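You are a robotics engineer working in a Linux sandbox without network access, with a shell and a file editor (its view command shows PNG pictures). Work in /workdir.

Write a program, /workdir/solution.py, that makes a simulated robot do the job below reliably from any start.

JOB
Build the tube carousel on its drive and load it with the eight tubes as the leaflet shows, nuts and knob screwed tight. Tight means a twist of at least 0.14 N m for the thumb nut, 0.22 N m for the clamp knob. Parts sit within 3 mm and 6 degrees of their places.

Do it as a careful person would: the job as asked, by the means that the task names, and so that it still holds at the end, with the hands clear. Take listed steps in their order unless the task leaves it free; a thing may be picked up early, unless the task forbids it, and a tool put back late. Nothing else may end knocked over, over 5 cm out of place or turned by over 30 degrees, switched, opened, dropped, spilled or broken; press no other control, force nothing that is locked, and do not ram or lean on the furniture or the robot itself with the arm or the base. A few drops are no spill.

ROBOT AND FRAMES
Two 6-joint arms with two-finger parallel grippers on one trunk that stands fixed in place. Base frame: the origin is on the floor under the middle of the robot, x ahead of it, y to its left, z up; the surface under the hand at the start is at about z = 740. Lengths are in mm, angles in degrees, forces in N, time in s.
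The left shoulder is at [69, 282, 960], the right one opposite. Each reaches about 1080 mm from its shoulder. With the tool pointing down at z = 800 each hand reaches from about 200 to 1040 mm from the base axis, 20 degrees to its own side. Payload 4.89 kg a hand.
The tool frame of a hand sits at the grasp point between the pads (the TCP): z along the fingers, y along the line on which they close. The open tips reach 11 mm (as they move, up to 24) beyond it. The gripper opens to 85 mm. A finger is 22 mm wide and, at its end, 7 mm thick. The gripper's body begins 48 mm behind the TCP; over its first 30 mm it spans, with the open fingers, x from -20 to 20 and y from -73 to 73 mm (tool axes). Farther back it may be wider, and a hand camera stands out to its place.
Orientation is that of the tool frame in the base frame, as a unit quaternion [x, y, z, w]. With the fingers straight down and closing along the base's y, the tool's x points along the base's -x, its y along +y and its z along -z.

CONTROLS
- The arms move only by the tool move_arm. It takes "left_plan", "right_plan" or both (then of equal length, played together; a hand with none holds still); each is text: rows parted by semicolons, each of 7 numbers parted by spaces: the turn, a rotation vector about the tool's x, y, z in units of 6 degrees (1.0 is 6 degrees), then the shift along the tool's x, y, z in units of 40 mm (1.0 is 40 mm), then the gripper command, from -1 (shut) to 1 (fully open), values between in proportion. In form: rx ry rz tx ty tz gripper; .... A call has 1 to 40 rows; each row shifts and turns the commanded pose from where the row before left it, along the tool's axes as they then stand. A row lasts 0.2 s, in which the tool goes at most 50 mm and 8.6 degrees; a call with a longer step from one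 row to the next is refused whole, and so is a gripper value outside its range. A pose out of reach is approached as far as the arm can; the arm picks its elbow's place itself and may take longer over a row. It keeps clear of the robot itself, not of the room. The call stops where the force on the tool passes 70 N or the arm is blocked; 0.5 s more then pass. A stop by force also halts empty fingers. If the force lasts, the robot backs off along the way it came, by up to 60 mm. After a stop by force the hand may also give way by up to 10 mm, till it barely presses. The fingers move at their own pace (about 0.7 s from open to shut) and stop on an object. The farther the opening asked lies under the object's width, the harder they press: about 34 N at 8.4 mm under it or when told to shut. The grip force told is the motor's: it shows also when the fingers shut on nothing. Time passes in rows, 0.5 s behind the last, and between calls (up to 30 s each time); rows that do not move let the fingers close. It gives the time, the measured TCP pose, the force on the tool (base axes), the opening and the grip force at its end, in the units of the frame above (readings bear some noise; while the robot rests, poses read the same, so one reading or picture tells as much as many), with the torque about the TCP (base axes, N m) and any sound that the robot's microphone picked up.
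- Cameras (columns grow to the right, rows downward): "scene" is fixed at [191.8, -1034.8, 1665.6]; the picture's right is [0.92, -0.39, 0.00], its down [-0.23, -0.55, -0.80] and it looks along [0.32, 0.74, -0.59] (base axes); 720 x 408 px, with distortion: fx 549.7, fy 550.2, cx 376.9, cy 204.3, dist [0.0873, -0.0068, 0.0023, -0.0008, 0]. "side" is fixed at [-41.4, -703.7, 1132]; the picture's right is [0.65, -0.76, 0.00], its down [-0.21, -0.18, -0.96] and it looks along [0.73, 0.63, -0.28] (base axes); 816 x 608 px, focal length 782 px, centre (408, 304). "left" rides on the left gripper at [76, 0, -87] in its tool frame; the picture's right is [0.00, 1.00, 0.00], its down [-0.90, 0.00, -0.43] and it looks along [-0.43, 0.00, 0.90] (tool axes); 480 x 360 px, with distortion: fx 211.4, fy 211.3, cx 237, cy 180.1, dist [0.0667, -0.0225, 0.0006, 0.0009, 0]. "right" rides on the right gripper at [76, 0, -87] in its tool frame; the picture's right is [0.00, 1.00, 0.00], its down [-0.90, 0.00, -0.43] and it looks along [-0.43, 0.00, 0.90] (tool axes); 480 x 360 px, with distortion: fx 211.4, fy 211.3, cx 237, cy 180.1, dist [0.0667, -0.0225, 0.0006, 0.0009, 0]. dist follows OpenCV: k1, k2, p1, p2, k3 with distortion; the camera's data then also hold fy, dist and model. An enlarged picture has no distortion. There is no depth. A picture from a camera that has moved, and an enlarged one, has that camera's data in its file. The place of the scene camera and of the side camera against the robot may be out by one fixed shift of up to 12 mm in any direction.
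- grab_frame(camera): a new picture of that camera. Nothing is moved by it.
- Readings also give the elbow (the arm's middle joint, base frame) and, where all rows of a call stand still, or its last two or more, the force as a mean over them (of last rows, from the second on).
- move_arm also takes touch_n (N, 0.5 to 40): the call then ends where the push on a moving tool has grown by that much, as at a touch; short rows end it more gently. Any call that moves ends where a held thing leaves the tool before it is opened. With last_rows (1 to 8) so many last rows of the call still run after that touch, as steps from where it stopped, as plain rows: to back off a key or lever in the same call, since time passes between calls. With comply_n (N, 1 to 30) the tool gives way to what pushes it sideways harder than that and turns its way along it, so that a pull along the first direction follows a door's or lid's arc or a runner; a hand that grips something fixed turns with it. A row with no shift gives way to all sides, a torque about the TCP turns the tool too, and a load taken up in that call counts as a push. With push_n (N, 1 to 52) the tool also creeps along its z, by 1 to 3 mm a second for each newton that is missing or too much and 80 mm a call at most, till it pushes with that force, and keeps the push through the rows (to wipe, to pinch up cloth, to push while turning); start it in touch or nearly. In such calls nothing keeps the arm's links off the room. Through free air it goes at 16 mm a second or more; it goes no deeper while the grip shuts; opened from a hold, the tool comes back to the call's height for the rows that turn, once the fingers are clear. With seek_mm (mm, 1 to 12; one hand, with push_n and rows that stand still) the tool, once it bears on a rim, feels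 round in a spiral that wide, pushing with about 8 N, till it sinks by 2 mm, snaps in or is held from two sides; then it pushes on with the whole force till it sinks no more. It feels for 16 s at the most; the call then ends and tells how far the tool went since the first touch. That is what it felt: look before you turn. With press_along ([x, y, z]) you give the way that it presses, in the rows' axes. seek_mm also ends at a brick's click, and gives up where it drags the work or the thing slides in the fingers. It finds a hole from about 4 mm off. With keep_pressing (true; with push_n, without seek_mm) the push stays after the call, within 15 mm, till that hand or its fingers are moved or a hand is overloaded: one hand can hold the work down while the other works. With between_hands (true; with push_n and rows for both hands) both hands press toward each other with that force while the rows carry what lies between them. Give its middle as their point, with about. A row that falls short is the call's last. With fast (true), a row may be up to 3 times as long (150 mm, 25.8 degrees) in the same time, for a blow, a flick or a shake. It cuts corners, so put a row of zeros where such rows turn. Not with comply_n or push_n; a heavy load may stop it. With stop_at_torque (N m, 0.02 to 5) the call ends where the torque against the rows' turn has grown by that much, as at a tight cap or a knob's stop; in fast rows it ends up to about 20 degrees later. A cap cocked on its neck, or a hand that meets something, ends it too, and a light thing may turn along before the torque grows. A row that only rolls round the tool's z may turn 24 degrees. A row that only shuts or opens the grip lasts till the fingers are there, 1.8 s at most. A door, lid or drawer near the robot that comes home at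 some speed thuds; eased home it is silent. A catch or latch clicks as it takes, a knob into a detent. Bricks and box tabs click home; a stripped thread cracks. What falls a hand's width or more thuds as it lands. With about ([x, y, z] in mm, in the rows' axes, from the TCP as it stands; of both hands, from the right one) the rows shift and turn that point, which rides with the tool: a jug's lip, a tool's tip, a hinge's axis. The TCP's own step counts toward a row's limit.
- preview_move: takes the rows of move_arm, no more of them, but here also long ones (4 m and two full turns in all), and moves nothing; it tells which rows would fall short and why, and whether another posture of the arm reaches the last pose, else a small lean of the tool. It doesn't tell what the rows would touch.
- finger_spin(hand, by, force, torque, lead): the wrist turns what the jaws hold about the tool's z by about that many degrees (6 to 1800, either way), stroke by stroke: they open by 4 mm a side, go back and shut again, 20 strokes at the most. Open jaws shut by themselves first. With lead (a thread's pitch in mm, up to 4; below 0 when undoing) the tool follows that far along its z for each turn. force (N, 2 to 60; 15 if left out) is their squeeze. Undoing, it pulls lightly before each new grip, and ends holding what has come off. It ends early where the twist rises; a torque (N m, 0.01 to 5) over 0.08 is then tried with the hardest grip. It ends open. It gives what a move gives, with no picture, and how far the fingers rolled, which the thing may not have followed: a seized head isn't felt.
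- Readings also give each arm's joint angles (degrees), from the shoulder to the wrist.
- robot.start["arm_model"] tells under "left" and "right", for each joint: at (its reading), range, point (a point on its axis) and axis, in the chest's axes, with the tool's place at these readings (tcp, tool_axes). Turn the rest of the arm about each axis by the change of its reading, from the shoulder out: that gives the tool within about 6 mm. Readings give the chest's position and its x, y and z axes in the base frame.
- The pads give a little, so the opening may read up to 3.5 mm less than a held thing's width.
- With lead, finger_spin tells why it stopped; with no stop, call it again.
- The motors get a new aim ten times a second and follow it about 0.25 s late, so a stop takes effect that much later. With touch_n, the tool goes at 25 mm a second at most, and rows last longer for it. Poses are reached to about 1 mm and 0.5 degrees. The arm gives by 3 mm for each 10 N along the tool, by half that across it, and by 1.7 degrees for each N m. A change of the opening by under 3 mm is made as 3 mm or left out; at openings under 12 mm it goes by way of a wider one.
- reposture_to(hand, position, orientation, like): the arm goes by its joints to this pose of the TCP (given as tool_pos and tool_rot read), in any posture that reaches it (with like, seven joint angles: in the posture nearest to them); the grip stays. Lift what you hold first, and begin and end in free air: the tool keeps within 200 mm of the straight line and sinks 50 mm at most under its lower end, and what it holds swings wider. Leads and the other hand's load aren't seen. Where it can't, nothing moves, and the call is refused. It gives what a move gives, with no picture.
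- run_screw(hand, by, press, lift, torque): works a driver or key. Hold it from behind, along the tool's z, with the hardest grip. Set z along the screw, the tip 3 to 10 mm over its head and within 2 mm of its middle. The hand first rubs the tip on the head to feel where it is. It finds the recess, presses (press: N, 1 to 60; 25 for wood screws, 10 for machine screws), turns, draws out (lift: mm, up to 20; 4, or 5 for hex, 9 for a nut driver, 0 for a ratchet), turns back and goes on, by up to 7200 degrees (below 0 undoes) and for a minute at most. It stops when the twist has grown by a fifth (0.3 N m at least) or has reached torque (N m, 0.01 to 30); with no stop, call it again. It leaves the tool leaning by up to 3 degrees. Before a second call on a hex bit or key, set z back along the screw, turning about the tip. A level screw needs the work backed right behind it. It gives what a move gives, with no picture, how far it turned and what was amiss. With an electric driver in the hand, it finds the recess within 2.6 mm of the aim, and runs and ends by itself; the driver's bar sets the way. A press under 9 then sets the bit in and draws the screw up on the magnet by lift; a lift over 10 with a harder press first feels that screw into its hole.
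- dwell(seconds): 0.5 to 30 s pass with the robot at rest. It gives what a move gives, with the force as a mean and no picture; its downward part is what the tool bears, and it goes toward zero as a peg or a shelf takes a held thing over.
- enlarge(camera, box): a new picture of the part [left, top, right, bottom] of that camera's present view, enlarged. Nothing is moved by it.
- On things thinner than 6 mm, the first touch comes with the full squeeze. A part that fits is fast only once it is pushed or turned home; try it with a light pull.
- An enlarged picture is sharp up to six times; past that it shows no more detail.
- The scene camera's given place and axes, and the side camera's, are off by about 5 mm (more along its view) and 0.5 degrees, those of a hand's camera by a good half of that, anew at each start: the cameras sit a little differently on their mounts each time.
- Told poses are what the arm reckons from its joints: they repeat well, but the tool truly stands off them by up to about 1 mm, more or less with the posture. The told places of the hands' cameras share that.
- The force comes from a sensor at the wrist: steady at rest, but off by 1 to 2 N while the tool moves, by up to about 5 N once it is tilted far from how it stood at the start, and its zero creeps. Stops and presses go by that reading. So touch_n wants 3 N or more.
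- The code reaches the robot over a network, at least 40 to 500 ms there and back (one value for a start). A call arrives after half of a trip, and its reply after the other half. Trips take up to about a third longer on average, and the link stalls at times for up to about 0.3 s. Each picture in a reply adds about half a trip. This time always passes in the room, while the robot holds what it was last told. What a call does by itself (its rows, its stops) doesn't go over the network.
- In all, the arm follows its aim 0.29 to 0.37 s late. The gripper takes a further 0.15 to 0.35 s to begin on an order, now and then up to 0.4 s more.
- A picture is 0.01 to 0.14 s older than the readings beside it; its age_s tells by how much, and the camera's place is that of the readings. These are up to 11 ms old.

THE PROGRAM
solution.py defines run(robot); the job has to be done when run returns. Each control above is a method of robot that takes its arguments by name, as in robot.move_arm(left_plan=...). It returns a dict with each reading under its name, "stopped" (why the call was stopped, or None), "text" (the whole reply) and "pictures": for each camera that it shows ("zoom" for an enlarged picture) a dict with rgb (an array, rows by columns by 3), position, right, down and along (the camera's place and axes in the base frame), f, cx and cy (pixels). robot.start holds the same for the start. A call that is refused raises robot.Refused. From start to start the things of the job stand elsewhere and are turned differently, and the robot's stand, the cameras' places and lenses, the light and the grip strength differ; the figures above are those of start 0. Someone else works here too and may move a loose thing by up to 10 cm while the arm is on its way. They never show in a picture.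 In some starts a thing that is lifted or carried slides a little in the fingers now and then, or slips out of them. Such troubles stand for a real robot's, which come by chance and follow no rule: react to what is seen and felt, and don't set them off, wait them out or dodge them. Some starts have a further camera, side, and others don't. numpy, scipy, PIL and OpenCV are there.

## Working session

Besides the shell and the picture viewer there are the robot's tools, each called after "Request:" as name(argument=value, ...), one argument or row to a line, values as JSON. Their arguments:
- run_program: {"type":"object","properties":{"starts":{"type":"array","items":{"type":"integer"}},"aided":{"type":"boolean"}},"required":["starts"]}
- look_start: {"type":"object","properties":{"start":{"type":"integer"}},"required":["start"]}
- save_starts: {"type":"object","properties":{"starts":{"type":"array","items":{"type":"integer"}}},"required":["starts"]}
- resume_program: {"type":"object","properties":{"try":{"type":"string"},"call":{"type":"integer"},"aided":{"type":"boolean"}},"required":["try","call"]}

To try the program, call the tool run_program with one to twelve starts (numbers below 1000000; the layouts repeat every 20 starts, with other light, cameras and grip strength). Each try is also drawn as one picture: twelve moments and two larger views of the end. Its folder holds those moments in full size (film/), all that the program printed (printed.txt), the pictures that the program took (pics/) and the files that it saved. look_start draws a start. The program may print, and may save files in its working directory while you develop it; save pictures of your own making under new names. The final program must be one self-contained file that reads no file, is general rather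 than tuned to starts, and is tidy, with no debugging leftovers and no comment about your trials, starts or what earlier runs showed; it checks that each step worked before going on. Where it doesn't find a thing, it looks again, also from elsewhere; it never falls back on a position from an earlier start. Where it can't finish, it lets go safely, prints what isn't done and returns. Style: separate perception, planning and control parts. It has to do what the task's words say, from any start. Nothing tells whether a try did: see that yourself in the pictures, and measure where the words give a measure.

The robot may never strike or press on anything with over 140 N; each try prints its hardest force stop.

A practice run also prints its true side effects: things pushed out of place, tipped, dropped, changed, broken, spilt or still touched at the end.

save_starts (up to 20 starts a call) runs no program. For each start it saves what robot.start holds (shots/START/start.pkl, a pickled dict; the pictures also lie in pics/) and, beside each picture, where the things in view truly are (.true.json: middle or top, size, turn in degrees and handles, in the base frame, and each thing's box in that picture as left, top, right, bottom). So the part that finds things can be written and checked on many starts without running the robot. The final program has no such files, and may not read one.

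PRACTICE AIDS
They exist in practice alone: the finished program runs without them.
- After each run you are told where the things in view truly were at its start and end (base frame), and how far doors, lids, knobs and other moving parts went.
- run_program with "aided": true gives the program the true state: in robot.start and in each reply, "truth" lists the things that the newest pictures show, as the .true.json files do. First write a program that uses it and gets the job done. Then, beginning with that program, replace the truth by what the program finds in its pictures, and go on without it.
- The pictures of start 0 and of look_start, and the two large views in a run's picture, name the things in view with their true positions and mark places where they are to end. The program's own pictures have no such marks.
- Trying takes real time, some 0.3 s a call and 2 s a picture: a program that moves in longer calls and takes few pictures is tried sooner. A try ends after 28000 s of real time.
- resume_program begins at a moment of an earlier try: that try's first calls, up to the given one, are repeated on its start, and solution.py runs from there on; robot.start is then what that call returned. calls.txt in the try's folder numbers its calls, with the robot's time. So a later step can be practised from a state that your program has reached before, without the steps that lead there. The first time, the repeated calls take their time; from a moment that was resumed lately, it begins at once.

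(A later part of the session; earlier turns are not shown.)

```bash
cd /workdir && cat src/50_job.py; cat dev_tail.py
```

```text
# ======================================================================================
# THE JOB
# ======================================================================================

SPARE_ROUNDS = 20           # for each step of the leaflet, beyond one for each part


class Job:
    def __init__(self, robot):
        self.bench = Bench()
        self.hands = {side: Hand(robot, side, self.bench) for side in SIDES}
        self.scout = Scout(self.hands, self.bench)

    def carry_out(self):
        self.scout.take_stock()
        for kind in STEPS:
            if kind.period:
                self.clear_footprint()
            if kind is KNOB:
                self.attempt(self.straighten_carousel, self.scout.active)
            for _ in range(len(STEPS[kind]) + SPARE_ROUNDS):
                if self.bench.due is kind:
                    self.attempt(self.advance, kind)
            if self.bench.due is kind:
                raise Impasse(f"the {kind.name} doesn't get fitted")

    def attempt(self, action, *arguments):
        try:
            action(*arguments)
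        except Setback as trouble:
            print(f"Setback: {trouble}.")
            self.regroup()

    def regroup(self):
        """Gets the hand empty and clear, and finds out how things lie now."""
        hand = self.scout.active
        self.empty(hand)
        with suppress(Setback):
            hand.travel(hand.pose, WIDE_OPEN)
            self.scout.measure_carousel(hand)
            self.scout.scan(hand)
        if not self.bench.complete():
            self.scout.scan_from(hand.side, self.bench.drive.local(hand.pose.p)[:2])
        self.scout.search(self.bench.complete)

    def empty(self, hand):
        """Takes the hand out of where it is, and has it set down what it still holds: at a roomy place if it can."""
        for _ in range(2):
            with suppress(Setback):
                hand.back_off()
                berth = hand.load and plan_unloading(self.bench, hand.side, Part(hand.load.kind, hand.held_pose),
                                                     hand.load.pose.inverse())
                if berth:
                    self.set_down(hand, berth)
            if not hand.load:
                return
        with suppress(Setback):
            hand.feel((hand.pose.shifted((TABLE - hand.held_pose.p[2]) * Z), 4), force=5)
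            hand.release()
        hand.back_off()

    def clear_footprint(self):
        """Moves aside the parts that the next disc would overhang."""
        tried = []
        while len(tried) < SPARE_ROUNDS:
            part = next((part for part in awkward_parts(self.bench) if part not in tried), None)
            if part is None:
                return
            tried.append(part)
            plan = plan_rearrangement(self.bench, part)
            if plan:
                self.attempt(self.transfer, plan)

    def advance(self, kind):
        """Takes one part of the kind a step nearer to being fitted; those that were found last go first."""
        bench = self.bench
        self.scout.search(lambda: bench.stock(kind))
        parts = bench.stock(kind)[::-1]
        if not parts:
            raise Impasse(f"no {kind.name} is to be seen")
        for part in parts:
            if bench.spot_under(part) is not None:
                return self.finish(self.scout.active, part, bench.spot_under(part))
        plan = plan_advance(bench, parts)
        if plan is None:
            bench.loose = [part for part in bench.loose if part not in parts]
            raise Setback(f"the {kind.name} can't be got at as it seems to lie")
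        return self.transfer(plan)

    def transfer(self, plan):
        hand = self.scout.engage(plan.side)
        self.pick(hand, plan)
        if plan.berth.spot is None:
            self.set_down(hand, plan.berth)
        else:
            self.finish(hand, self.put(hand, plan.berth), plan.berth.spot)

    def inspect(self, hand, part):
        """Makes sure from close by where a loose part is, and how it lies."""
        if not self.scout.sight(hand, part, 8, afresh=part.kind.thread or part.kind.period or not part.standing):
            self.bench.loose.remove(part)
            raise Setback(f"the {part.kind.name} isn't where it was thought to be")

    def pick(self, hand, plan):
        part, kind = plan.part, plan.part.kind
        hand.travel((plan.frame @ plan.hold.grip).shifted(plan.lift), plan.opening)
        self.inspect(hand, part)
        part.pose = min(part.frames(), key=lambda frame: np.linalg.norm(frame.turn_to(plan.frame)))
        if np.linalg.norm(part.pose.turn_to(plan.frame)) > 18:
            raise Setback(f"the {kind.name} lies otherwise than was thought")
        tool = part.pose @ plan.hold.grip
        part.tried.append(tool)
        touched = hand.feel((tool.shifted(0.85 * plan.lift), 5), (tool.shifted(0.1 * plan.lift), 5), (tool, 2))
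        if touched and np.linalg.norm(hand.pose.p - tool.p) > 8:
            raise Setback(f"the fingers met something on their way to the {kind.name}")
        hand.grip(kind, kind.squeeze, plan.hold.widths)
        if part.standing:
            self.scout.sight(hand, part, 3)
        self.bench.loose.remove(part)
        hand.load = Part(kind, hand.pose.inverse() @ part.pose)
        self.draw_out(hand, part, plan.lift)

    def draw_out(self, hand, part, lift):
        """Lifts the gripped part clear, by feel: a disc may hang on a post. A tube is first righted in its hole."""
        hole = self.bench.hole_round(part)
        freed = hand.pose if hole is None else hand.pose.shifted(at_height(hole - part.pose.p, 4))
        if hand.feel((freed, 2), (freed.shifted(45 * Z if part.kind.period else lift), 5), force=25):
            hand.release()
            raise Setback(f"the {part.kind.name} doesn't come free")

    def let_go(self, hand, berth):
        """Opens the fingers, enters the part as lying in the berth, and takes the hand up from it."""
        part = Part(hand.load.kind, berth.pose)
        hand.release()
        self.bench.loose.append(part)
        hand.move(hand.pose.shifted(max(berth.entry + HOVER - berth.pose.p[2], 45) * Z))
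        return part

    def set_down(self, hand, berth):
        """Lowers the held part onto the table by touch, and looks how it has come to rest."""
        grip = hand.load.pose.inverse()
        hand.travel(berth.at(berth.entry + HOVER) @ grip)
        hand.feel((berth.at(berth.entry - 3) @ grip, 2), force=5)
        part = self.let_go(hand, berth)
        hand.travel(Pose(part.body + 130 * Z, pointing_down()), WIDE_OPEN)
        self.inspect(hand, part)

    def put(self, hand, berth):
        """Brings the held part to its berth on the carousel and lets it go there."""
        kind = hand.load.kind
        hand.travel(berth.at(berth.entry + HOVER) @ hand.load.pose.inverse())
        for twist in (0, 0, 1.2, -1.2) if kind.period else (0, 0, 0):
            self.scout.sight_load(hand)
            self.scout.measure_carousel(hand)
            berth = berth.within(self.bench.carousel, kind)
            if self.lower(hand, replace(berth, pose=berth.pose @ Pose(R=turn(Z, twist)))):
                return self.let_go(hand, berth)
            hand.feel((hand.pose.shifted((berth.entry + HOVER - hand.held_pose.p[2]) * Z), 5), force=25)
        raise Setback(f"the {kind.name} doesn't go into its place")

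    def lower(self, hand, berth):
        """Lowers the held part by touch, and tells whether it got all the way down."""
        kind, grip, rest = hand.load.kind, hand.load.pose.inverse(), berth.pose.p[2]
        end = rest if kind.glide else rest - 3
        legs = [(berth.entry - 3, 2), *[(rest + 4, 5)] * int(rest + 4 < berth.entry - 3), (end, 1.5)]

        def sink(line):
            hand.feel(*((line.at(level) @ grip, step) for level, step in legs if level < hand.held_pose.p[2]))
            return hand.held_pose.p[2] < rest + kind.snag / 2

        hand.move(berth.at(berth.entry + 5) @ grip)
        if sink(berth):
            return True
        blocked_at = hand.held_pose.p[2]
        hand.seek()
        found = hand.held_pose.p[2] < blocked_at - 1.5 and flat_distance(hand.held_pose.p, berth.pose.p) < 8
        return found and sink(replace(berth, pose=hand.held_pose))

    def finish(self, hand, part, spot):
        if part.kind.thread:
            self.screw_down(hand, part, self.bench.seat(part.kind, spot).p[2])
        self.confirm(hand, part, spot)

    def screw_down(self, hand, part, seat):
        """Takes the nut or knob afresh, right on its axis, spins it down to the level of its seat and tightens it."""
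        kind = part.kind
        to_go = float(np.clip(part.pose.p[2] - seat, 0, kind.thread))
        level = seat + to_go + kind.grip_level + kind.grip_depth
        above = Pose(at_height(part.pose.p, level + 30), pointing_down())
        hand.travel(Pose(above.p, pointing_down(Arm(hand.side, above).bearing + STROKE / 2)),
                    kind.grip_width + JAW_PLAY)
        if not self.scout.sight(hand, part, 3):
            self.bench.loose.remove(part)
            raise Setback(f"the {kind.name} didn't stay on its thread")
        centre = at_height(part.pose.p, level)
        hand.feel((Pose(centre, hand.pose.R), 4))
        hand.spin_down(kind, centre, int((360 * to_go / kind.pitch - 200) / STROKE))
        hand.roll(Arm(hand.side, hand.pose).roll)
        tight = hand.tighten(kind)
        part.pose = Pose(at_height(part.pose.p, seat), part.pose.R)
        hand.move(hand.pose.shifted(45 * Z))
        if not tight:
            raise Setback(f"the {kind.name} doesn't get tight")

    def straighten_carousel(self, hand):
        """Turns the carousel, which the nuts drag round within its play, back into line with the drive."""
        kind = UPPER_DISC
        for _ in range(3):
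            if abs(wrap(self.bench.carousel.yaw - hand.drive.yaw)) < 1:
                return
            hub = Pose((kind.seat + kind.grip_level + kind.grip_depth) * Z, pointing_down())
            hand.travel((self.bench.carousel @ hub).shifted(45 * Z), kind.grip_width + JAW_PLAY)
            self.scout.measure_carousel(hand)
            hand.feel((self.bench.carousel @ hub, 4))
            hand.grip(kind, 5)
            hand.roll(wrap(self.bench.carousel.yaw - hand.drive.yaw), stop_at_torque=0.5)
            hand.set_jaws(kind.grip_width + JAW_PLAY)
            hand.move(hand.pose.shifted(45 * Z))
            self.scout.measure_carousel(hand)

    def confirm(self, hand, part, spot):
        """Checks by eye, from further sides if need be, that the part is on its seat, and enters it as fitted."""
        bench, kind = self.bench, part.kind
        above = at_height(part.pose.p, TABLE + max(kind.seat + kind.height, SHAFT_TOP) + 70)
        found = None
        for yaw in (None, 50, -50):
            if yaw:
                hand.travel(Pose(above, pointing_down(yaw)), WIDE_OPEN)
            self.scout.measure_carousel(hand)
            found = self.scout.find_on_post(hand, kind, spot, 0.45, part) or found
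            if found:
                part.pose, seat = found.pose, bench.seat(kind, spot)
                if flat_distance(part.pose.p, seat.p) < 3 and abs(part.pose.p[2] - seat.p[2]) < 4:
                    part.pose = Pose(at_height(part.pose.p, seat.p[2]), part.pose.R)
                    return bench.enter_as_fitted(part, spot)
        if not found:
            bench.loose.remove(part)
        raise Setback(f"the {kind.name} doesn't sit in its place")

    def stand_down(self):
        """Lets go safely, and takes both hands clear."""
        for hand in self.hands.values():
            with suppress(Setback):
                if hand.load:
                    self.empty(hand)
                hand.wait_aside()

    def undone(self):
        return ", ".join(f"{len(spots)} x {kind.name}" for kind, spots in self.bench.open_spots.items() if spots)


def run(robot):
    job = Job(robot)
    try:
        job.carry_out()
        print("The carousel is built, tightened and loaded.")
    except Exception as trouble:        # whatever it is, the hands are to let go safely
        print(f"Stopped: {trouble}. Not fitted: {job.undone()}.")
    job.stand_down()


# ---------------- development tracer ----------------
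import pickle as _pk, time as _time, traceback as _tb, os as _os
np.set_printoptions(precision=2, suppress=True, linewidth=200)
_T = {'n': 0, 'clock': 0.0, 'file': None, 'log': [], 'k': 0, 'cpu': 0}
def _tr(*a):
    _T['file'].write('%d %.0f ' % (_T['n'], _T['clock']) + ' '.join(str(x) for x in a) + '\n'); _T['file'].flush()
class _Rec:
    def __init__(s, robot): s._r = robot; s.start = robot.start; s.Refused = robot.Refused
    def __getattr__(s, name):
        f = getattr(s._r, name)
        def call(**kw):
            r = f(**kw); _T['n'] += 1; _T['clock'] = r.get('clock', _T['clock'])
            rec = {k: v for k, v in r.items() if k != 'pictures'}
            rec['pictures'] = {c: {**{k: v for k, v in p.items() if k != 'rgb'}, 'jpg': cv2.imencode('.jpg', np.asarray(p['rgb']), [1, 97])[1]} for c, p in (r.get('pictures') or {}).items()}
            _T['log'].append((name, kw, rec))
            if name not in ('enlarge', 'grab_frame'):
                h = kw.get('hand') or ('left' if 'left_plan' in kw else 'right')
                known = ('tool_pos', 'tool_rot', 'force', 'ft_torque', 'width', 'joint', 'elbow', 'chest', 'clock', 'truth')
                extra = [l[:200] for l in r['text'].split('\n') if l and not any(k in l.split(':')[0] for k in known)]
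                R = Rotation.from_quat(r[h + '_tool_rot']).as_matrix()
                _tr('   ', name[:4], h[0], len(kw.get(h + '_plan', '').split(';')), {k: v for k, v in kw.items() if 'plan' not in k and k not in ('hand', 'press_along')} or '', r[h + '_tool_pos'], 'q6', r[h + '_joint angles'][-1], 'tilt %.0f' % angle_between(R[:, 2], -Z), 'F', r[h + '_force'], 'w', r[h + '_width'], r[h + '_finger_force'], extra or '')
            return r
        return call
def _overlay(view, shape, s, tag):
    im = view.rgb[:, :, ::-1].copy(); o = shape(s.pose.local(view.camera.p)).placed(s.pose)
    for u, ok in zip(view.project(o.points), view.sees(o.points)):
        if np.all(np.abs(u) < 5000): cv2.circle(im, tuple(int(round(a * 16)) for a in u), 12, (0, 255, 0) if ok else (0, 0, 255), -1, cv2.LINE_AA, 4)
    cv2.putText(im, '%d %s q%.2f v%.2f' % (_T['n'], tag, s.quality, s.visible), (4, 14), 0, .5, (0, 255, 255), 1)
    _T['log'].append(('overlay', (_T['n'], tag), cv2.imencode('.jpg', im, [1, 88])[1]))
_locate, _in_grip, _part_shape, _calibrate, _plan = locate, locate_in_grip, part_shape, calibrate, plan_transfer
def part_shape(kind):
    f = _part_shape(kind); f.kind = kind; return f
def locate(view, shape, guess, reach, turns=None):
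    s = _locate(view, shape, guess, reach, turns); kind = getattr(shape, 'kind', None); tag = kind.name if kind else shape.__name__
    if shape is not screw_shape: _tr('  locate', tag, s.pose.p, 'moved', (s.pose.p - guess.p)[:2], 'yaw %.2f q%.2f v%.2f' % (s.pose.yaw, s.quality, s.visible), 'col %.2f' % colour_share(view, kind, s.pose) if kind else '')
    _overlay(view, shape, s, tag); return s
def locate_in_grip(view, kind, guess):
    s = _in_grip(view, kind, guess)
    _tr('  in grip', kind.name, 'shift', s.pose.p - guess.p, 'turn', guess.turn_to(s.pose), 'in tool', view.tool.local(s.pose.p), 'q%.2f v%.2f' % (s.quality, s.visible))
    _overlay(view, part_shape(kind), s, 'grip ' + kind.name); return s
_leaning, _on_post, _recognise = locate_leaning, locate_on_post, recognise
def locate_leaning(view, kind, guesses, reach):
    s = _leaning(view, kind, guesses, reach); p = Part(kind, s.pose)
    _tr('  leaning', kind.name, p.body, 'lean %.0f az %.0f q%.2f v%.2f col %.2f' % (p.lean, bearing(s.pose.axis), s.quality, s.visible, colour_share(view, kind, s.pose)))
    _overlay(view, part_shape(kind), s, 'lean ' + kind.name); return s
def locate_on_post(view, kind, lowest, span):
    s = _on_post(view, kind, lowest, span)
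    _tr('  on post', kind.name, s.pose.p - lowest.p, 'yaw %.2f q%.2f v%.2f col %.2f' % (s.pose.yaw, s.quality, s.visible, colour_share(view, kind, s.pose)))
    _overlay(view, part_shape(kind), s, 'post ' + kind.name); return s
_ldisc = locate_leaning_disc
def locate_leaning_disc(view, kind, spot, propped=False):
    t = _time.process_time(); s = _ldisc(view, kind, spot, propped)
    if s is None: return _tr('  leaning', kind.name, None)
    _tr('  leaning', kind.name, s.pose.p, 'lean %.1f az %.0f q%.2f v%.2f col %.2f %.1fs' % (Part(kind, s.pose).lean, bearing(s.pose.axis), s.quality, s.visible, colour_share(view, kind, s.pose), _time.process_time() - t))
    _overlay(view, part_shape(kind), s, 'lean ' + kind.name); return s
def recognise(view, spot, kinds):
    p = _recognise(view, spot, kinds); _tr('  RECOGNISED', kinds[0].colour, spot.round(), p and (p.kind.name, p.body, 'lean %.0f' % p.lean)); return p
def calibrate(screws, drive):
    m, d, e = _calibrate(screws, drive); _tr('  calibrate', len(screws), CAMERA.local(m.p), CAMERA.turn_to(m), d.p, 'yaw %.2f err %.3f' % (d.yaw, e)); return m, d, e
def plan_transfer(part, berths, solids, *a):
    t = _time.process_time(); p = _plan(part, berths, solids, *a)
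    _tr(' plan', part.kind.name, part.pose.p, 'lean %.0f' % part.lean, p and (p.side, 'tilt %.0f>%.0f' % (angle_between((p.frame @ p.hold.grip).axis, -Z), angle_between((p.berth.pose @ p.hold.grip).axis, -Z)), p.lift, 'cost %.0f' % p.cost, a, np.array(p.hold.widths), p.berth.pose.p, 'lean %.0f' % p.berth.pose.pitch), '%.1fs' % (_time.process_time() - t)); return p
def _wrap(cls, name):
    f = getattr(cls, name)
    def g(self, *a, **k):
        _tr(name.upper(), *[x.name if isinstance(x, Kind) else x.kind.name if isinstance(x, Part) else x.pose.p if isinstance(x, Berth) else '' for x in a])
        try: return f(self, *a, **k)
        except Setback as e:
            if not getattr(e, 'told', 0): _tr('SETBACK', e); e.told = 1
            raise
    setattr(cls, name, g)
for _c, _n in ((Job, 'advance'), (Job, 'pick'), (Job, 'put'), (Job, 'lower'), (Job, 'screw_down'), (Job, 'confirm'), (Job, 'regroup'), (Job, 'set_down'), (Job, 'empty'), (Job, 'straighten_carousel'), (Scout, 'scan'), (Scout, 'take_stock'), (Scout, 'search'), (Hand, 'seek')): _wrap(_c, _n)
def _plain(o):
    if isinstance(o, Kind): return {'$k': o.name}
    if isinstance(o, Pose): return {'$p': (o.p.tolist(), o.R.tolist())}
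    if isinstance(o, Part): return {'$part': (o.kind.name, o.pose.p.tolist(), o.pose.R.tolist())}
    if isinstance(o, np.ndarray): return {'$a': o.tolist()}
    if isinstance(o, list): return [_plain(x) for x in o]
    return float(o) if isinstance(o, np.floating) else o
def _unplain(o):
    K = {k.name: k for k in STEPS}
    if isinstance(o, list): return [_unplain(x) for x in o]
    if isinstance(o, dict):
        (t, v), = o.items()
        return K[v] if t == '$k' else Pose(*v) if t == '$p' else Part(K[v[0]], Pose(*v[1:])) if t == '$part' else np.array(v)
    return o
def _state(job):
    b = job.bench
    return {'bench': {k: _plain(getattr(b, k)) for k in ('drive', 'rack', 'leaflet', 'carousel', 'loose', 'fitted')}, 'open': {k.name: _plain(v) for k, v in b.open_spots.items()}, 'active': job.scout.active.side,
            'hands': {s: {k: _plain(getattr(h, k)) for k in ('mount', 'white', 'bias', 'drive', 'load', 'gripped', 'asked', 'pose', 'opening')} for s, h in job.hands.items()}}
def _restore(job, S):
    for k, v in S['bench'].items(): setattr(job.bench, k, _unplain(v))
    job.bench.open_spots = {k: _unplain(S['open'][k.name]) for k in STEPS}
    for s, d in S['hands'].items():
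        for k, v in d.items(): setattr(job.hands[s], k, _unplain(v))
    job.scout.active = job.hands[S['active']]
def _snap(name):
    f = getattr(Job, name)
    def g(self, *a):
        _T['log'].append(('overlay', (_T['n'], 'state ' + name), _state(self))); return f(self, *a)
    setattr(Job, name, g)
_snap('advance'); _snap('regroup')
_travel = Hand.travel
def _trav(self, goal, opening=None):
    try: return _travel(self, goal, opening)
    except Setback as e:
        _tr('SETBACK', e); e.told = 1; raise
Hand.travel = _trav
_carry = Job.carry_out
def _co(self):
    try: return _carry(self)
    except Exception as e:
        if not isinstance(e, (Setback, Impasse)): _tr('CRASH', _tb.format_exc()); print('CRASH', repr(e))
        raise
Job.carry_out = _co
_run = run
def run(robot):
    _T['file'] = open('trace.txt', 'w'); t0 = _time.time()
    try: _run(_Rec(robot))
    except Exception: _tr(_tb.format_exc()); raise
    finally:
        _tr('END real %.0f cpu %.0f' % (_time.time() - t0, _time.process_time()))
        _pk.dump(({k: v for k, v in robot.start.items()}, _T['log']), open('rec.pkl', 'wb'))
```

```bash
cd /workdir && grep -l CRASH runs/02[123]*/trace.txt; ls runs/023_start19; cat runs/023_start19/printed.txt | tail -30; grep -n "SETBACK\|ADVANCE\|END" runs/023_start19/trace.txt | tail -40
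```

```text
calls.txt
film
film.png
pics
printed.txt
rec.pkl
solution.py
trace.txt
Setback: the thrust ring isn't where it was thought to be.
Setback: the lower disc was dropped.
Setback: the spacer was dropped.
Setback: the spacer was dropped.
Setback: the thumb nut was dropped.
Setback: the clamp knob was dropped.
Setback: the blue-capped tube was dropped.
Setback: the blue-capped tube was dropped.
IMPASSE no blue-capped tube is to be seen
Setback: the cream-capped tube was dropped.
Setback: the fingers closed to 12.0 mm, not on the cream-capped tube.
Setback: the cream-capped tube lies otherwise than was thought.
Setback: the cream-capped tube was dropped.
Setback: the cream-capped tube isn't where it was thought to be.
Setback: the cream-capped tube isn't where it was thought to be.
Setback: the cream-capped tube lies otherwise than was thought.
Setback: the cream-capped tube can't be got at as it seems to lie.
Setback: the cream-capped tube isn't where it was thought to be.
Setback: the cream-capped tube slipped out of the fingers.
Setback: the fingers met something on their way to the cream-capped tube.
Setback: the fingers met something on their way to the cream-capped tube.
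The carousel is built, tightened and loaded.
857:567 925 ADVANCE blue-capped tube
880:583 958 ADVANCE blue-capped tube
892:590 971 SETBACK the blue-capped tube was dropped
1097:748 1141 ADVANCE blue-capped tube
1120:764 1174 ADVANCE blue-capped tube
1142:779 1207 ADVANCE blue-capped tube
1285:882 1353 ADVANCE cream-capped tube
1300:891 1376 SETBACK the cream-capped tube was dropped
1325:908 1386 ADVANCE cream-capped tube
1338:913 1409 SETBACK the fingers closed to 12.0 mm, not on the cream-capped tube
1347:918 1417 ADVANCE cream-capped tube
1357:920 1433 SETBACK the cream-capped tube lies otherwise than was thought
1366:925 1442 ADVANCE cream-capped tube
1393:941 1492 ADVANCE cream-capped tube
1411:949 1525 SETBACK the cream-capped tube was dropped
1476:978 1564 ADVANCE cream-capped tube
1484:980 1578 SETBACK the cream-capped tube isn't where it was thought to be
1493:985 1588 ADVANCE cream-capped tube
1501:987 1592 SETBACK the cream-capped tube isn't where it was thought to be
1548:1007 1618 ADVANCE cream-capped tube
1559:1010 1642 SETBACK the cream-capped tube lies otherwise than was thought
1568:1015 1651 ADVANCE cream-capped tube
1599:1031 1714 ADVANCE cream-capped tube
1617:1031 1714 SETBACK the cream-capped tube can't be got at as it seems to lie
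1635:1040 1750 ADVANCE cream-capped tube
1644:1043 1765 SETBACK the cream-capped tube isn't where it was thought to be
1665:1056 1783 ADVANCE cream-capped tube
1677:1061 1810 SETBACK the cream-capped tube slipped out of the fingers
1693:1071 1821 ADVANCE cream-capped tube
1702:1074 1833 SETBACK the fingers met something on their way to the cream-capped tube
1711:1079 1841 ADVANCE cream-capped tube
1732:1090 1872 ADVANCE cream-capped tube
1750:1101 1900 ADVANCE cream-capped tube
1772:1116 1927 ADVANCE cream-capped tube
1795:1128 1960 ADVANCE cream-capped tube
1804:1131 1971 SETBACK the fingers met something on their way to the cream-capped tube
1809:1133 1976 SETBACK the left hand has no clear way to [548. 315. 886.]
1811:1133 1976 ADVANCE cream-capped tube
1829:1144 2007 ADVANCE cream-capped tube
1852:1160 2039 END real 2314 cpu 514
```

```bash
cd /workdir && cat src/10_edges.py src/20_shapes.py
```

```text
# ======================================================================================
# PERCEPTION: pictures, and fitting outlines of known shape to their edges
# ======================================================================================

ANY = np.zeros(3)                       # colour changes expected when stepping outward over an edge
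BRIGHTER = unit([1, 1, 1])
DARKER = -BRIGHTER


class View:
    """An undistorted picture from a hand camera, balanced so that the table is a grey of brightness 1,
    with the solids that may hide what is looked for."""

    def __init__(self, picture, tool, mount, white, solids=()):
        self.rgb = np.asarray(picture["rgb"])
        self.f = float(picture["f"])
        self.centre = np.array([picture["cx"], picture["cy"]], float) - 0.5
        self.tool, self.camera, self.solids = tool, tool @ mount, solids
        self.balanced = np.minimum(self.rgb / np.asarray(white, float), 255 / max(white)).astype(np.float32)
        self.prepare()

    def prepare(self):
        self.size = np.array(self.balanced.shape[1::-1])
        self.smooth = cv2.GaussianBlur(self.balanced, (0, 0), 0.9)
        self.grad = [cv2.Sobel(self.smooth, cv2.CV_32F, *d, ksize=3) / 8 for d in ((1, 0), (0, 1))]
        power = (self.grad[0] ** 2 + self.grad[1] ** 2).sum(2)
        self.noise = max(float(np.sqrt(np.median(power))), 0.003)

    def coarser(self, pixel_size, point):
        """The same view with pixels that measure at least so much at the point."""
        view, scale = copy(self), min(float(self.pixel_size(point)) / pixel_size, 1.0)
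        view.f, view.centre = self.f * scale, (self.centre + 0.5) * scale - 0.5
        view.balanced = cv2.resize(self.balanced, None, fx=scale, fy=scale, interpolation=cv2.INTER_AREA)
        view.prepare()
        return view

    def project(self, points):
        q = self.camera.local(points)
        return q[..., :2] / np.maximum(q[..., 2:], 1.0) * self.f + self.centre

    def pixel_size(self, points):
        return np.maximum(self.camera.local(points)[..., 2], 1.0) / self.f

    def on_level(self, pixels, z):
        q = (np.asarray(pixels, float) - self.centre) / self.f
        ray = np.concatenate([q, np.ones_like(q[..., :1])], -1) @ self.camera.R.T
        return self.camera.p + ray * (z - self.camera.p[2]) / np.minimum(ray[..., 2:], -1e-3)

    def shows(self, pixels):
        return np.all((pixels >= 3) & (pixels <= self.size - 4), -1)

    def sees(self, points):
        seen = self.shows(self.project(points))
        for solid in self.solids:
            seen &= ~solid.blocks(self.camera.p, points)
        return seen

    def has_bare_backdrop(self, pixels):
        """Which of the pixels show, as far as is known, the table or another surface that things can lie on."""
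        ends = self.on_level(pixels, TABLE)
        nearest = {False: np.ones(len(ends)), True: np.ones(len(ends))}
        for solid in self.solids:
            entry = (solid if solid.bears else solid.grown(2.5)).entry(self.camera.p, ends)
            nearest[solid.bears] = np.minimum(nearest[solid.bears], entry)
        return nearest[True] <= nearest[False]

    @staticmethod
    def sample(image, pixels):
        flat = np.asarray(pixels, np.float32).reshape(-1, 2)
        padded = np.zeros(((len(flat) // 1024 + 1) * 1024, 2), np.float32)
        padded[:len(flat)] = flat
        values = cv2.remap(image, padded.reshape(-1, 1024, 2), None, cv2.INTER_LINEAR,
                           borderMode=cv2.BORDER_REPLICATE)
        return values.reshape(len(padded), -1)[:len(flat)].reshape(np.shape(pixels)[:-1] + image.shape[2:])


class Outline:
    """Points on a model's edges, each with its outward and its running direction and its colour change."""

    def __init__(self, points, outward, along, change):
        self.points = np.asarray(points, float)
        self.outward, self.along, self.change = (
            np.broadcast_to(np.asarray(v, float), self.points.shape) for v in (outward, along, change))

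    def placed(self, pose):
        return Outline(pose.apply(self.points), self.outward @ pose.R.T, self.along @ pose.R.T, self.change)

    def only(self, keep):
        return Outline(self.points[keep], self.outward[keep], self.along[keep], self.change[keep])


def joined(*outlines):
    return Outline(*(np.concatenate([getattr(o, name) for o in outlines])
                     for name in ("points", "outward", "along", "change")))


def circle(centre, radius, change=ANY, count=24):
    angles = 360 * (np.arange(count) + 0.5) / count
    return Outline(centre + radius * heading(angles), heading(angles), heading(angles + 90), change)


def line(start, end, outward, change=ANY, count=12):
    share = (np.arange(count)[:, None] + 0.5) / count
    start, end = np.asarray(start, float), np.asarray(end, float)
    return Outline(start + share * (end - start), outward, unit(end - start), change)


def polygon(corners, change=ANY, count=12):
    corners = np.asarray(corners, float)
    return joined(*(line(a, b, unit((a + b) / 2 - corners.mean(0)), change, count)
                    for a, b in zip(corners, np.roll(corners, 1, 0))))


def rims(eye, centre, radius, near, far, change=ANY, count=24):
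    """A circle whose side facing the point eye lies at the level near, and the rest at the level far."""
    rim = circle(at_height(centre, 0), radius, change, count)
    rim.points[:, 2] = np.where(((eye - rim.points) * rim.outward).sum(1) > 0, near, far)
    return rim


def flanks(eye, centre, radius, low, high, change=ANY, count=8):
    """The two lines that bound an upright cylinder as it is seen from the point eye."""
    spread = np.degrees(np.arccos(min(radius / max(flat_distance(eye, centre), 1e-6), 1.0)))
    sides = [heading(bearing(eye - at_height(centre, 0)) + s * spread) for s in (-1, 1)]
    return joined(*(line(at_height(centre, low) + radius * s, at_height(centre, high) + radius * s, s, change,
                         count) for s in sides))


def near_rim(eye, centre, radius, level, near=True, change=ANY, count=40):
    """The part of an upright cylinder's rim that lies on the side facing the point eye, or else the rest."""
    rim = circle(at_height(centre, level), radius, change, count)
    return rim.only((((eye - rim.points) * rim.outward).sum(1) > 0) == near)


def silhouette(eye, radius, low, high, change=ANY, centre=(0, 0), count=40):
    """All that bounds an upright cylinder as it is seen from the point eye."""
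    arcs = [near_rim(eye, centre, radius, level, not face_seen, change, count)
            for level, face_seen in ((low, eye[2] < low), (high, eye[2] > high))]
    seen_length = (high - low) * flat_distance(eye, centre) / np.linalg.norm(eye - at_height(centre, high))
    points = int(min(seen_length / (6.3 * radius), 0.4) * count)
    return joined(*arcs, flanks(eye, centre, radius, low, high, change, points))


def barrel(eye, radius, low, high, change=ANY, count=40):
    """An upright cylinder's silhouette, and the edge between its side and the end face that shows."""
    return joined(silhouette(eye, radius, low, high, change, count=count),
                  *(near_rim(eye, (0, 0), radius - 0.2, level, count=count // 2)
                    for level, face_seen in ((low, eye[2] < low), (high, eye[2] > high)) if face_seen))


def image_normals(view, outline):
    """Pixels of the outline, and the unit normals there that point outward in the picture."""
    pixels = view.project(outline.points)
    run = unit(view.project(outline.points + 0.1 * outline.along) - pixels)
    normal = np.stack([run[:, 1], -run[:, 0]], 1)
    out = view.project(outline.points + 0.1 * outline.outward) - pixels
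    return pixels, normal * np.where((normal * out).sum(1) < 0, -1, 1)[:, None]


def edge_slopes(view, pixels, normal, change):
    """The expected colour change across and along edges at these pixels; where none is expected any counts."""
    gx, gy = (view.sample(g, pixels) for g in view.grad)
    nx, ny = normal[..., :1], normal[..., 1:]
    across, lengthwise = gx * nx + gy * ny, gx * ny - gy * nx
    expected = np.any(change != 0, -1)
    return (np.where(expected, (across * change).sum(-1), np.linalg.norm(across, axis=-1)),
            np.where(expected, np.abs((lengthwise * change).sum(-1)), np.linalg.norm(lengthwise, axis=-1)))


def agreement(view, outline, shifts):
    """For each shift of the outline, about how many of its points have an edge running along them."""
    _, normal = image_normals(view, outline)
    pixels = view.project(outline.points + shifts[:, None])
    across, lengthwise = edge_slopes(view, pixels, normal, outline.change)
    power = across ** 2 + lengthwise ** 2 + (4 * view.noise) ** 2
    return (view.shows(pixels) * (across * np.abs(across) - lengthwise ** 2) / power).sum(1)


def find_edges(view, outline, reach):
    """For each point the pixel of the best edge within reach (mm), its normal, and whether there is one."""
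    pixels, normal = image_normals(view, outline)
    span = np.maximum(reach / view.pixel_size(outline.points), 2.0)
    ticks = np.linspace(-1, 1, 33)
    probes = pixels[:, None] + (span[:, None] * ticks)[..., None] * normal[:, None]
    response, lengthwise = edge_slopes(view, probes, normal[:, None], outline.change[:, None])
    mid = response[:, 1:-1]
    peak = (mid >= response[:, :-2]) & (mid > response[:, 2:]) & (mid > 2 * view.noise)
    peak &= lengthwise[:, 1:-1] < 0.7 * mid
    merit = peak * np.sqrt(np.maximum(mid, 0)) * np.exp(-ticks[1:-1] ** 2)
    rows, best = np.arange(len(pixels)), merit.argmax(1) + 1
    before, at, after = (response[rows, best + k] for k in (-1, 0, 1))
    vertex = np.clip(0.5 * (before - after) / np.minimum(before - 2 * at + after, -1e-9), -1, 1)
    found = pixels + normal * (span * (ticks[best] + vertex * (ticks[1] - ticks[0])))[:, None]
    return found, normal, (merit.max(1) > 0) & view.shows(found)


def fit_edges(view, outline, place, firmness, reaches):
    """Adjusts parameters, each tied to zero by its firmness, until the outline at place(parameters) lies on
    the picture's edges. Returns the pose and the share of the outline that has an edge right there."""
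    params, tie = np.zeros(len(firmness)), np.diag(np.square(firmness) + 1e-6)
    for reach in reaches:
        placed = outline.placed(place(params))
        found, normal, valid = find_edges(view, placed, reach)
        if valid.sum() < 10:
            return place(params), 0.0
        scale = view.pixel_size(placed.points)

        def misses(p):
            return (scale * ((view.project(place(p).apply(outline.points)) - found) * normal).sum(1))[valid]

        miss = misses(params)
        slope = np.stack([(misses(params + 0.01 * e) - miss) / 0.01 for e in np.eye(len(params))], 1)
        step = np.zeros(len(params))
        for width in reach * np.array([1, 0.6, 0.4, 0.3, 0.3]):
            weight = 1 / (1 + ((miss + slope @ step) / width) ** 2) ** 2
            step = -np.linalg.solve(slope.T @ (weight[:, None] * slope) + tie,
                                    slope.T @ (weight * miss) + tie @ params)
        params = params + step
    on_edge = np.abs(misses(params)) < 0.3 + 0.6 * scale[valid]
    return place(params), on_edge.sum() / len(valid)


# ======================================================================================
# PERCEPTION: how the things look, and where they are
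# ======================================================================================

COLOURS = {                             # ranges of hue and of saturation, change toward a grey background
    "red": ((-18, 10), (0.40, 1), unit([-2, 1, 1])),
    "orange": ((10, 30), (0.42, 1), unit([-1, 0, 1])),
    "brass": ((31, 68), (0.22, 1), unit([-2, -1, 3])),
    "cream": ((26, 66), (0.13, 0.42), ANY),
    "teal": ((165, 208), (0.28, 1), unit([2, -1, -1])),
    "blue": ((208, 242), (0.32, 1), unit([2, 1, -3])),
}
TUBE_PROFILE = ((9.15, 84.3, 99.6), (8.0, 0.5, 78.3))
PROFILES = {                            # radius and levels of a round part's coloured body, and of what is below it
    RING: ((21.9, 0.6, 11.8),), SPACER: ((9.0, 0.5, 39.6),), NUT: ((10.6, 4.2, 14.0), (6.9, 0.1, 4.0)),
    KNOB: ((19.5, 8.2, 22.0), (11.0, 0.3, 8.0)), BLUE_TUBE: TUBE_PROFILE, CREAM_TUBE: TUBE_PROFILE}
BORES = {RING: (9.0, 9.0), SPACER: (4.0, 4.0), NUT: (3.7, 3.3), KNOB: (4.25, 0.0)}       # below and above


def table_colour(rgb):
    """The table's colour in a picture whose upper middle shows little else."""
    rows, columns = rgb.shape[:2]
    return np.median(rgb[rows // 9:rows // 2, columns // 4:3 * columns // 4].reshape(-1, 3), 0)


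def has_colour(rgb, colour):
    """Which of these balanced pixels (rows by columns by 3) are of the colour."""
    hue, saturation, value = np.moveaxis(cv2.cvtColor(rgb, cv2.COLOR_RGB2HSV), -1, 0)
    if colour in ("black", "grey"):
        return (saturation < 0.3) & ((value < 0.62) == (colour == "black"))
    (low, high), (least, most), _ = COLOURS[colour]
    return ((hue - low) % 360 <= high - low) & (least < saturation) & (saturation <= most) & (value > 0.25)


def part_shape(kind):
    """The function that gives a part's outline as seen from a point, both in the part's frame."""
    def round_part(eye):
        body, *below = PROFILES[kind]
        pieces = [barrel(eye, *body, COLOURS[kind.colour][2]), *(barrel(eye, *b, count=32) for b in below)]
        for bore, level in zip(BORES.get(kind, ()), (0, kind.height)):
            if bore:
                pieces.append(circle(level * Z, bore, ANY, 14))
        outline = joined(*pieces)
        hidden = [cylinder(*piece).grown(-0.45).blocks(eye, outline.points) for piece in PROFILES[kind]]
        return outline.only(~np.any(hidden, 0))

    def lower_disc(eye):
        return joined(rims(eye, (0, 0), 90, 0.5, 7.7, BRIGHTER, 72), circle(48 * Z, 15.6, DARKER, 32),
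                      polygon(at_height((0, 0), 48) + 8.84 * heading([45, 135, 225, 315]), BRIGHTER, 5),
                      *(circle(p + 8 * Z, 9.5, ANY, 14) for p in POCKETS),
                      *(flanks(eye, s, 3, 53, 62, DARKER, 5) for s in STUDS))

    def upper_disc(eye):
        return joined(rims(eye, (0, 0), 90, 0.3, 3.7, ANY, 72), circle(22 * Z, 15.7), circle(22 * Z, 4.6),
                      *(rims(eye, p, 8.5, 0, 3, ANY, 18) for p in POCKETS),
                      *(rims(eye, s, 3.7, 0, 3, ANY, 8) for s in STUDS))

    return {LOWER_DISC: lower_disc, UPPER_DISC: upper_disc}.get(kind, round_part)


def disc_rim(eye):
    return circle(0 * Z, 90, ANY, 48)


def drive_shape(eye):
    return joined(rims(eye, (0, 0), 55.5, 26, 30, COLOURS["teal"][2], 48),
                  polygon([(-70, -75, 7), (70, -75, 7), (70, 75, 7), (-70, 75, 7)]),
                  polygon([(-103, 0, 9), (-66.6, 14, 9), (-66.6, -14, 9)], COLOURS["brass"][2]))


def screw_shape(eye):
    return joined(circle(0 * Z, 2.0, BRIGHTER), circle(0 * Z, 4.1))


def rack_shape(eye):
    return joined(polygon([(-44, -98, 35), (44, -98, 35), (44, 98, 35), (-44, 98, 35)]),
                  *(silhouette(eye, 9.15, 86, 104, ANY, p, 14) for p in RACK_PLACES))


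def leaflet_shape(eye):
    return polygon([(0, -210, 0), (303, -210, 0), (303, 210, 0), (0, 210, 0)], DARKER, 40).placed(LEAFLET_SHEET)


@dataclass
class Sighting:
    pose: Pose
    quality: float          # the share of its visible outline that lies on edges
    visible: float          # the share of its outline that is in sight
    points: int = 0         # how many points of the outline are in sight

    def holds(self, quality, visible=0.5):
        return self.quality >= quality and self.visible >= visible

    @property
    def evidence(self):
        return (self.quality - 0.4) * self.points


def best_guesses(view, shape, guesses, reach, directions=(X, Y)):
    """Each guess shifted, within reach along the directions, to where the shape agrees best; the best first."""
    step = max(1.2 * float(view.pixel_size(guesses[0].p)), 0.4, reach / 24)
    ticks = step * np.arange(-np.ceil(reach / step), np.ceil(reach / step) + 1)
    shifts = np.stack(np.meshgrid(*[ticks] * len(directions)), -1).reshape(-1, len(directions)) @ directions
    outlines = (shape(guess.local(view.camera.p)).placed(guess) for guess in guesses)
    scores = np.array([agreement(view, outline, shifts) for outline in outlines])
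    return [guesses[i].shifted(shifts[scores[i].argmax()]) for i in np.argsort(-scores.max(1))]


def refine(view, shape, guess, firmness, frame=None, reach=2.0):
    """Fits the shape from a guess. firmness maps the free ones among the shifts (0 to 2) and the turns
    (3 to 5) of the frame, by default an upright one at the guess, to how firmly each is tied to the guess."""
    frame = frame or Pose(guess.p)
    in_frame, free = frame.inverse() @ guess, np.eye(6)[list(firmness)]
    outline = shape(guess.local(view.camera.p))
    visible = view.sees(guess.apply(outline.points))
    if visible.sum() < 10:
        return Sighting(guess, 0.0, 0.0)
    finest = max(0.5, 1.5 * float(view.pixel_size(guess.p)))
    pose, quality = fit_edges(view, outline.only(visible), lambda p: frame.nudged(p @ free) @ in_frame,
                              list(firmness.values()), np.geomspace(max(reach, finest), finest, 5))
    return Sighting(pose, quality, visible.mean(), visible.sum())


def locate(view, shape, guess, reach, turns=None):
    """Finds the shape within reach of the guess at the same level; with turns, also turned by any of them."""
    guesses = [Pose(guess.p, turn(Z, angle) @ guess.R) for angle in ((0,) if turns is None else turns)]
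    rough = best_guesses(view, shape, guesses, reach)[0]
    return refine(view, shape, rough, {0: 0, 1: 0} if turns is None else {0: 0, 1: 0, 5: 0})


def locate_leaning(view, kind, guesses, reach):
    """Finds a round part that lies or leans much as one of the guesses does, and on the same ground."""
    shape, body, sightings = part_shape(kind), kind.solids[0].pose.p, []
    coarse = view.coarser(1.4 if kind in TUBES else 0.9, guesses[0].p)
    for pose in best_guesses(coarse, shape, guesses, reach)[:10]:
        ground = pose.p[2] - kind.depth(pose.R)
        for near in (3.0, 1.5, 1.0):
            sighting = refine(view, shape, pose, {0: 0, 1: 0, 2: 2, 3: 0.03, 4: 0.03, 5: 0.03},
                              Pose(pose.apply(body)), near)
            axes, ray = sighting.pose.R, sighting.pose.apply(body) - view.camera.p
            if abs(axes[2, 2]) < 0.12:
                axes = leaning(bearing(axes[:, 2]), 90)
            level = ground + kind.depth(axes) + axes[2] @ body
            pose = Pose(view.camera.p + ray * (level - view.camera.p[2]) / ray[2] - axes @ body, axes)
        sightings.append(replace(sighting, pose=pose))
    return max(sightings, key=lambda sighting: sighting.evidence)


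def locate_leaning_disc(view, kind, spot, propped=False):
    """Finds a disc that rests with one edge on the table, at the spot or propped against what stands there:
    first its rim, then the rest. Edge-on it would fit any straight edge, so it has to show its face. Or None."""
    def shows_face(pose):
        return (angle_between(pose.axis, view.camera.p - pose.p) < 65
                and view.sees(pose.apply(disc_rim(view.camera.p).points)).mean() > 0.5)

    shape, guesses, sightings = part_shape(kind), [], []
    for lean in range(6, 67, 6):
        for downhill in np.arange(0, 360, 360 / lean):
            axes, middle = leaning(downhill, lean), spot + propped * 140 * heading(lean)[0] ** 2 * heading(downhill)
            guesses.append(Pose(at_height(middle, TABLE + kind.depth(axes)), axes))
    for pose in list(filter(shows_face, best_guesses(view.coarser(2.5, spot), disc_rim, guesses, 35)))[:12]:
        pose = refine(view, disc_rim, pose, {0: 0, 1: 0, 2: 0.2, 3: 0.1, 4: 0.1}, reach=8).pose
        spins = [pose @ Pose(R=turn(Z, spin)) for spin in np.arange(0, kind.period, 3.0)]
        pose = best_guesses(view.coarser(1.2, pose.p), shape, spins, 4)[0]
        for near in (4.0, 2.0):
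            sighting = refine(view, shape, pose, dict.fromkeys(range(6), 0.02), reach=near)
            pose = sighting.pose
        if shows_face(pose) and sighting.holds(0.45):
            sightings.append(sighting)
    return max(sightings, key=lambda sighting: sighting.evidence, default=None)


def track(view, part, reach):
    """Finds a part within reach of where it was, lying much as it did."""
    kind, pivot = part.kind, Pose(part.body)
    if kind.period or not 12 < part.lean < 168:
        return locate(view, part_shape(kind), part.pose, reach, (-6, -3, 0, 3, 6) if kind.period else None)
    guesses = [upright(pivot.p, angle) @ pivot.inverse() @ part.pose for angle in (-8, 0, 8)]
    return locate_leaning(view, kind, guesses, reach)


def locate_on_post(view, kind, lowest, span):
    """Finds an upright part that sits about at the pose lowest, or up to span above it."""
    shape = part_shape(kind)
    turns = (-4, -2, 0, 2, 4) if kind.period else (0,)
    guesses = [Pose(lowest.p + rise * Z, turn(Z, angle) @ lowest.R)
               for rise in np.arange(0, span + 2, 3) for angle in turns]
    rough = best_guesses(view, shape, guesses, 1.5)[0]
    return refine(view, shape, rough, {0: 0.5, 1: 0.5, 2: 0.02, 5: 0.05})


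def locate_in_grip(view, kind, guess):
    """Finds a held part. It may have slid straight down; only if that doesn't explain the picture has it
    also shifted sideways or swung about the line on which the pads close."""
    shape = part_shape(kind)
    rough = best_guesses(view, shape, [guess.shifted(-7 * Z)], 13, [Z])[0]
    slid = refine(view, shape, rough, {0: 2, 1: 2, 2: 0.02, 5: 0.05}, reach=3)
    if slid.quality > 0.45:
        return slid
    grip = Pose(guess.apply(kind.grip_level * Z), view.tool.R)
    swings = [grip.nudged([0, 0, 0, 0, angle, 0]) @ grip.inverse() @ guess for angle in range(-18, 19, 3)]
    rough = best_guesses(view.coarser(0.6, grip.p), shape, swings, 7, view.tool.R.T[::2])[0]
    swung = refine(view, shape, rough, {0: 0.25, 1: 1, 2: 0.15, 3: 0.5, 4: 0.1, 5: 0.15}, grip, reach=3)
    return swung if swung.quality > slid.quality + 0.2 else slid


def colour_share(view, kind, pose):
    """The share of a part's body that shows its colour."""
    if kind.period:
        rings = [(radius, kind.floor) for radius in (45, 70)]
    else:
        radius, low, high = PROFILES[kind][0]
        rings = [(0.72 * radius, level) for level in (low + 2, high - 1)]
    points = pose.apply(np.concatenate([circle(level * Z, radius, count=12).points for radius, level in rings]))
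    colours = view.sample(view.smooth, view.project(points))
    glare = (kind.colour == "brass") & (colours[:, 0] > 0.97 * view.smooth.max()) & (colours[:, 0] > 1.25)
    matches = (has_colour(colours[None], kind.colour)[0] | glare)[view.sees(points)]
    return matches.mean() if len(matches) else 0.0


def blobs(view, colour, level, least_area):
    """Where patches of the colour that belong to nothing known would be if they lay at this level; the
    largest first (areas in mm2)."""
    mask = has_colour(view.smooth, colour)
    mask[mask] = view.has_bare_backdrop(np.argwhere(mask)[:, ::-1])
    _, _, stats, centres = cv2.connectedComponentsWithStats(mask.astype(np.uint8))
    points = view.on_level(centres[1:], level)
    areas = stats[1:, cv2.CC_STAT_AREA] * view.pixel_size(points) ** 2
    return [points[i] for i in np.argsort(-areas)
            if areas[i] > least_area and flat_distance(points[i], view.camera.p) < 600]


def disc_spots(view):
    """Where on the table the rim of a disc may show, the likeliest first."""
    pixels = np.stack(np.meshgrid(*(np.arange(20, n - 20, 1.5) for n in view.size)), -1).reshape(-1, 2)
    centres = view.on_level(pixels, TABLE + 3)
    centres = centres[view.sees(centres)]
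    middle = view.on_level(view.centre, TABLE + 3)
    scores = agreement(view, circle(middle, 90, ANY, 36), centres - middle) / 36
    spots = []
    while len(spots) < 3 and scores.max(initial=0) > 0.25:
        spots.append(centres[scores.argmax()])
        scores[np.linalg.norm(centres - spots[-1], axis=1) < 90] = 0
    return [spot for spot in spots if refine(view, disc_rim, Pose(spot), {0: 0, 1: 0}, reach=4).holds(0.35)]


def candidates(view, kinds, fallen, drive):
    """Groups of kinds that look alike from afar, each with the places in line with which one of them may be.
    A part of the kind fallen may have been dropped, and lean against what is on the drive."""
    discs = [kind for kind in kinds if kind.period]
    if discs:
        yield discs, disc_spots(view)
    aslant = fallen in discs and locate_leaning_disc(view, fallen, drive.p, propped=True)
    if aslant:
        yield [fallen], [aslant.pose.p]
    for colour in dict.fromkeys(kind.colour for kind in kinds if not kind.period):
        yield [kind for kind in STEPS if kind.colour == colour], blobs(view, colour, TABLE + 10, 50)


def attitudes(kind):
    """A spread of axes, other than upright ones, in which a round part may come to rest."""
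    pitches = (90, 72, 108, 54) if kind in TUBES else np.arange(22.5, 91 if kind.reversible else 180, 22.5)
    girth = 2 * np.pi * max(kind.radius, kind.height / 2)
    return [leaning(yaw, pitch) for pitch in pitches
            for yaw in np.linspace(0, 360, int(girth * np.sin(np.radians(pitch)) / 3.4), endpoint=False)]


def resting_poses(view, kind, spot, attitudes):
    """The poses in which a round part rests on something with the middle of its body in line with the spot."""
    pixel, poses = view.project(spot), []
    grounds = [(None, TABLE)] + [(solid, solid.top) for solid in view.solids if solid.bears]
    for axes in attitudes:
        body = axes @ kind.solids[0].pose.p
        rise = kind.depth(axes) + body[2]
        for ground, level in grounds:
            point = view.on_level(pixel, level + rise)
            if (ground is None or ground.distance(at_height(point, level)) < 2) and view.sees(point[None])[0]:
                poses.append(Pose(point - body, axes))
    return poses


def is_part(view, kind, sighting):
    return sighting.holds(0.35, 0.3) and colour_share(view, kind, sighting.pose) > 0.5


def sightings_near(view, spot, kind):
    """The ways in which a part of the kind fits what shows in line with the spot."""
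    shape = part_shape(kind)
    if kind.period:
        found = [locate(view, shape, Pose(at_height(spot, TABLE)), 6, np.arange(0, kind.period, 3.0))]
    else:
        level = [turn(Y, pitch) for pitch in ((0, 180) if kind.thread else (0,))]
        found = [locate(view, shape, pose, 12) for pose in resting_poses(view, kind, spot, level)]
    if any(sighting.holds(0.75) for sighting in found):
        return found
    if kind.period:
        tilted = locate_leaning_disc(view, kind, spot)
    else:
        guesses = resting_poses(view, kind, spot, attitudes(kind))
        tilted = guesses and locate_leaning(view, kind, guesses, 5)
    if tilted and abs(tilted.pose.axis[2]) < (0.998 if kind.period else 0.97):
        found.append(replace(tilted, quality=tilted.quality - 0.08))
    return found


def recognise(view, spot, kinds):
    """The part, of one of these kinds, that shows in line with the spot, or None."""
    if not kinds[0].period:
        patches = [p for p in blobs(view, kinds[0].colour, spot[2], 50) if flat_distance(p, spot) < 25]
        spot = patches[0] if patches else spot
    found = [(sighting.evidence, Part(kind, sighting.pose))
             for kind in kinds for sighting in sightings_near(view, spot, kind)
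             if is_part(view, kind, sighting) and sighting.holds(0.35 if kind.period else 0.45, 0.6)]
    return max(found, key=lambda entry: entry[0])[1] if found else None


def find_drive(view):
    sightings = [locate(view, drive_shape, Pose(at_height(p, TABLE)), 12, np.arange(0, 360, 6.0))
                 for p in blobs(view, "teal", TABLE + 28, 3000)[:3]]
    return max(sightings, key=lambda s: s.quality * s.visible, default=None)


def find_rack(view):
    guesses = [Pose(at_height(p - place, TABLE)) for p in blobs(view, "blue", TABLE + 95, 120)[:6]
               for place in RACK_PLACES]
    if not guesses:
        return None
    return locate(view, rack_shape, best_guesses(view, rack_shape, guesses, 8)[0], 3, np.arange(-6, 7, 2.0))


def find_leaflet(view, drive):
    """The leaflet stands behind the drive and faces the robot."""
    guesses = [upright(drive.p + (170, y, 0), yaw) for y in (-280, -180, -80) for yaw in np.arange(-12, 13, 1.5)]
    rough = best_guesses(view, leaflet_shape, guesses, 70)[0]
    return refine(view, leaflet_shape, rough, {0: 0, 1: 0, 5: 0}, reach=6)


def calibrate(screws, drive):
    """The camera's place on the tool and the drive's pose that best explain where the drive's screws showed.

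    screws lists, for each sighting, the view, the screw's number and where the view seemed to show it.
    """
    nominal = screws[0][0].tool.inverse() @ screws[0][0].camera

    def unpack(p):
        return nominal.nudged(p[:6]), drive.nudged([p[6], p[7], 0, 0, 0, p[8]])

    def misses(p):
        mount, pose = unpack(p)
        errors = []
        for view, number, point in screws:
            seen, expected = view.camera.local(point), (view.tool @ mount).local(pose.apply(SCREWS[number]))
            errors.append(expected[:2] - seen[:2] * expected[2] / seen[2])
        return np.concatenate([*errors, 0.2 * p[:6] / (2, 2, 2, 0.25, 0.25, 0.25)])

    result = least_squares(misses, np.zeros(9), loss="soft_l1", f_scale=0.3)
    return (*unpack(result.x), float(np.median(np.abs(result.fun[:-6]))))
```

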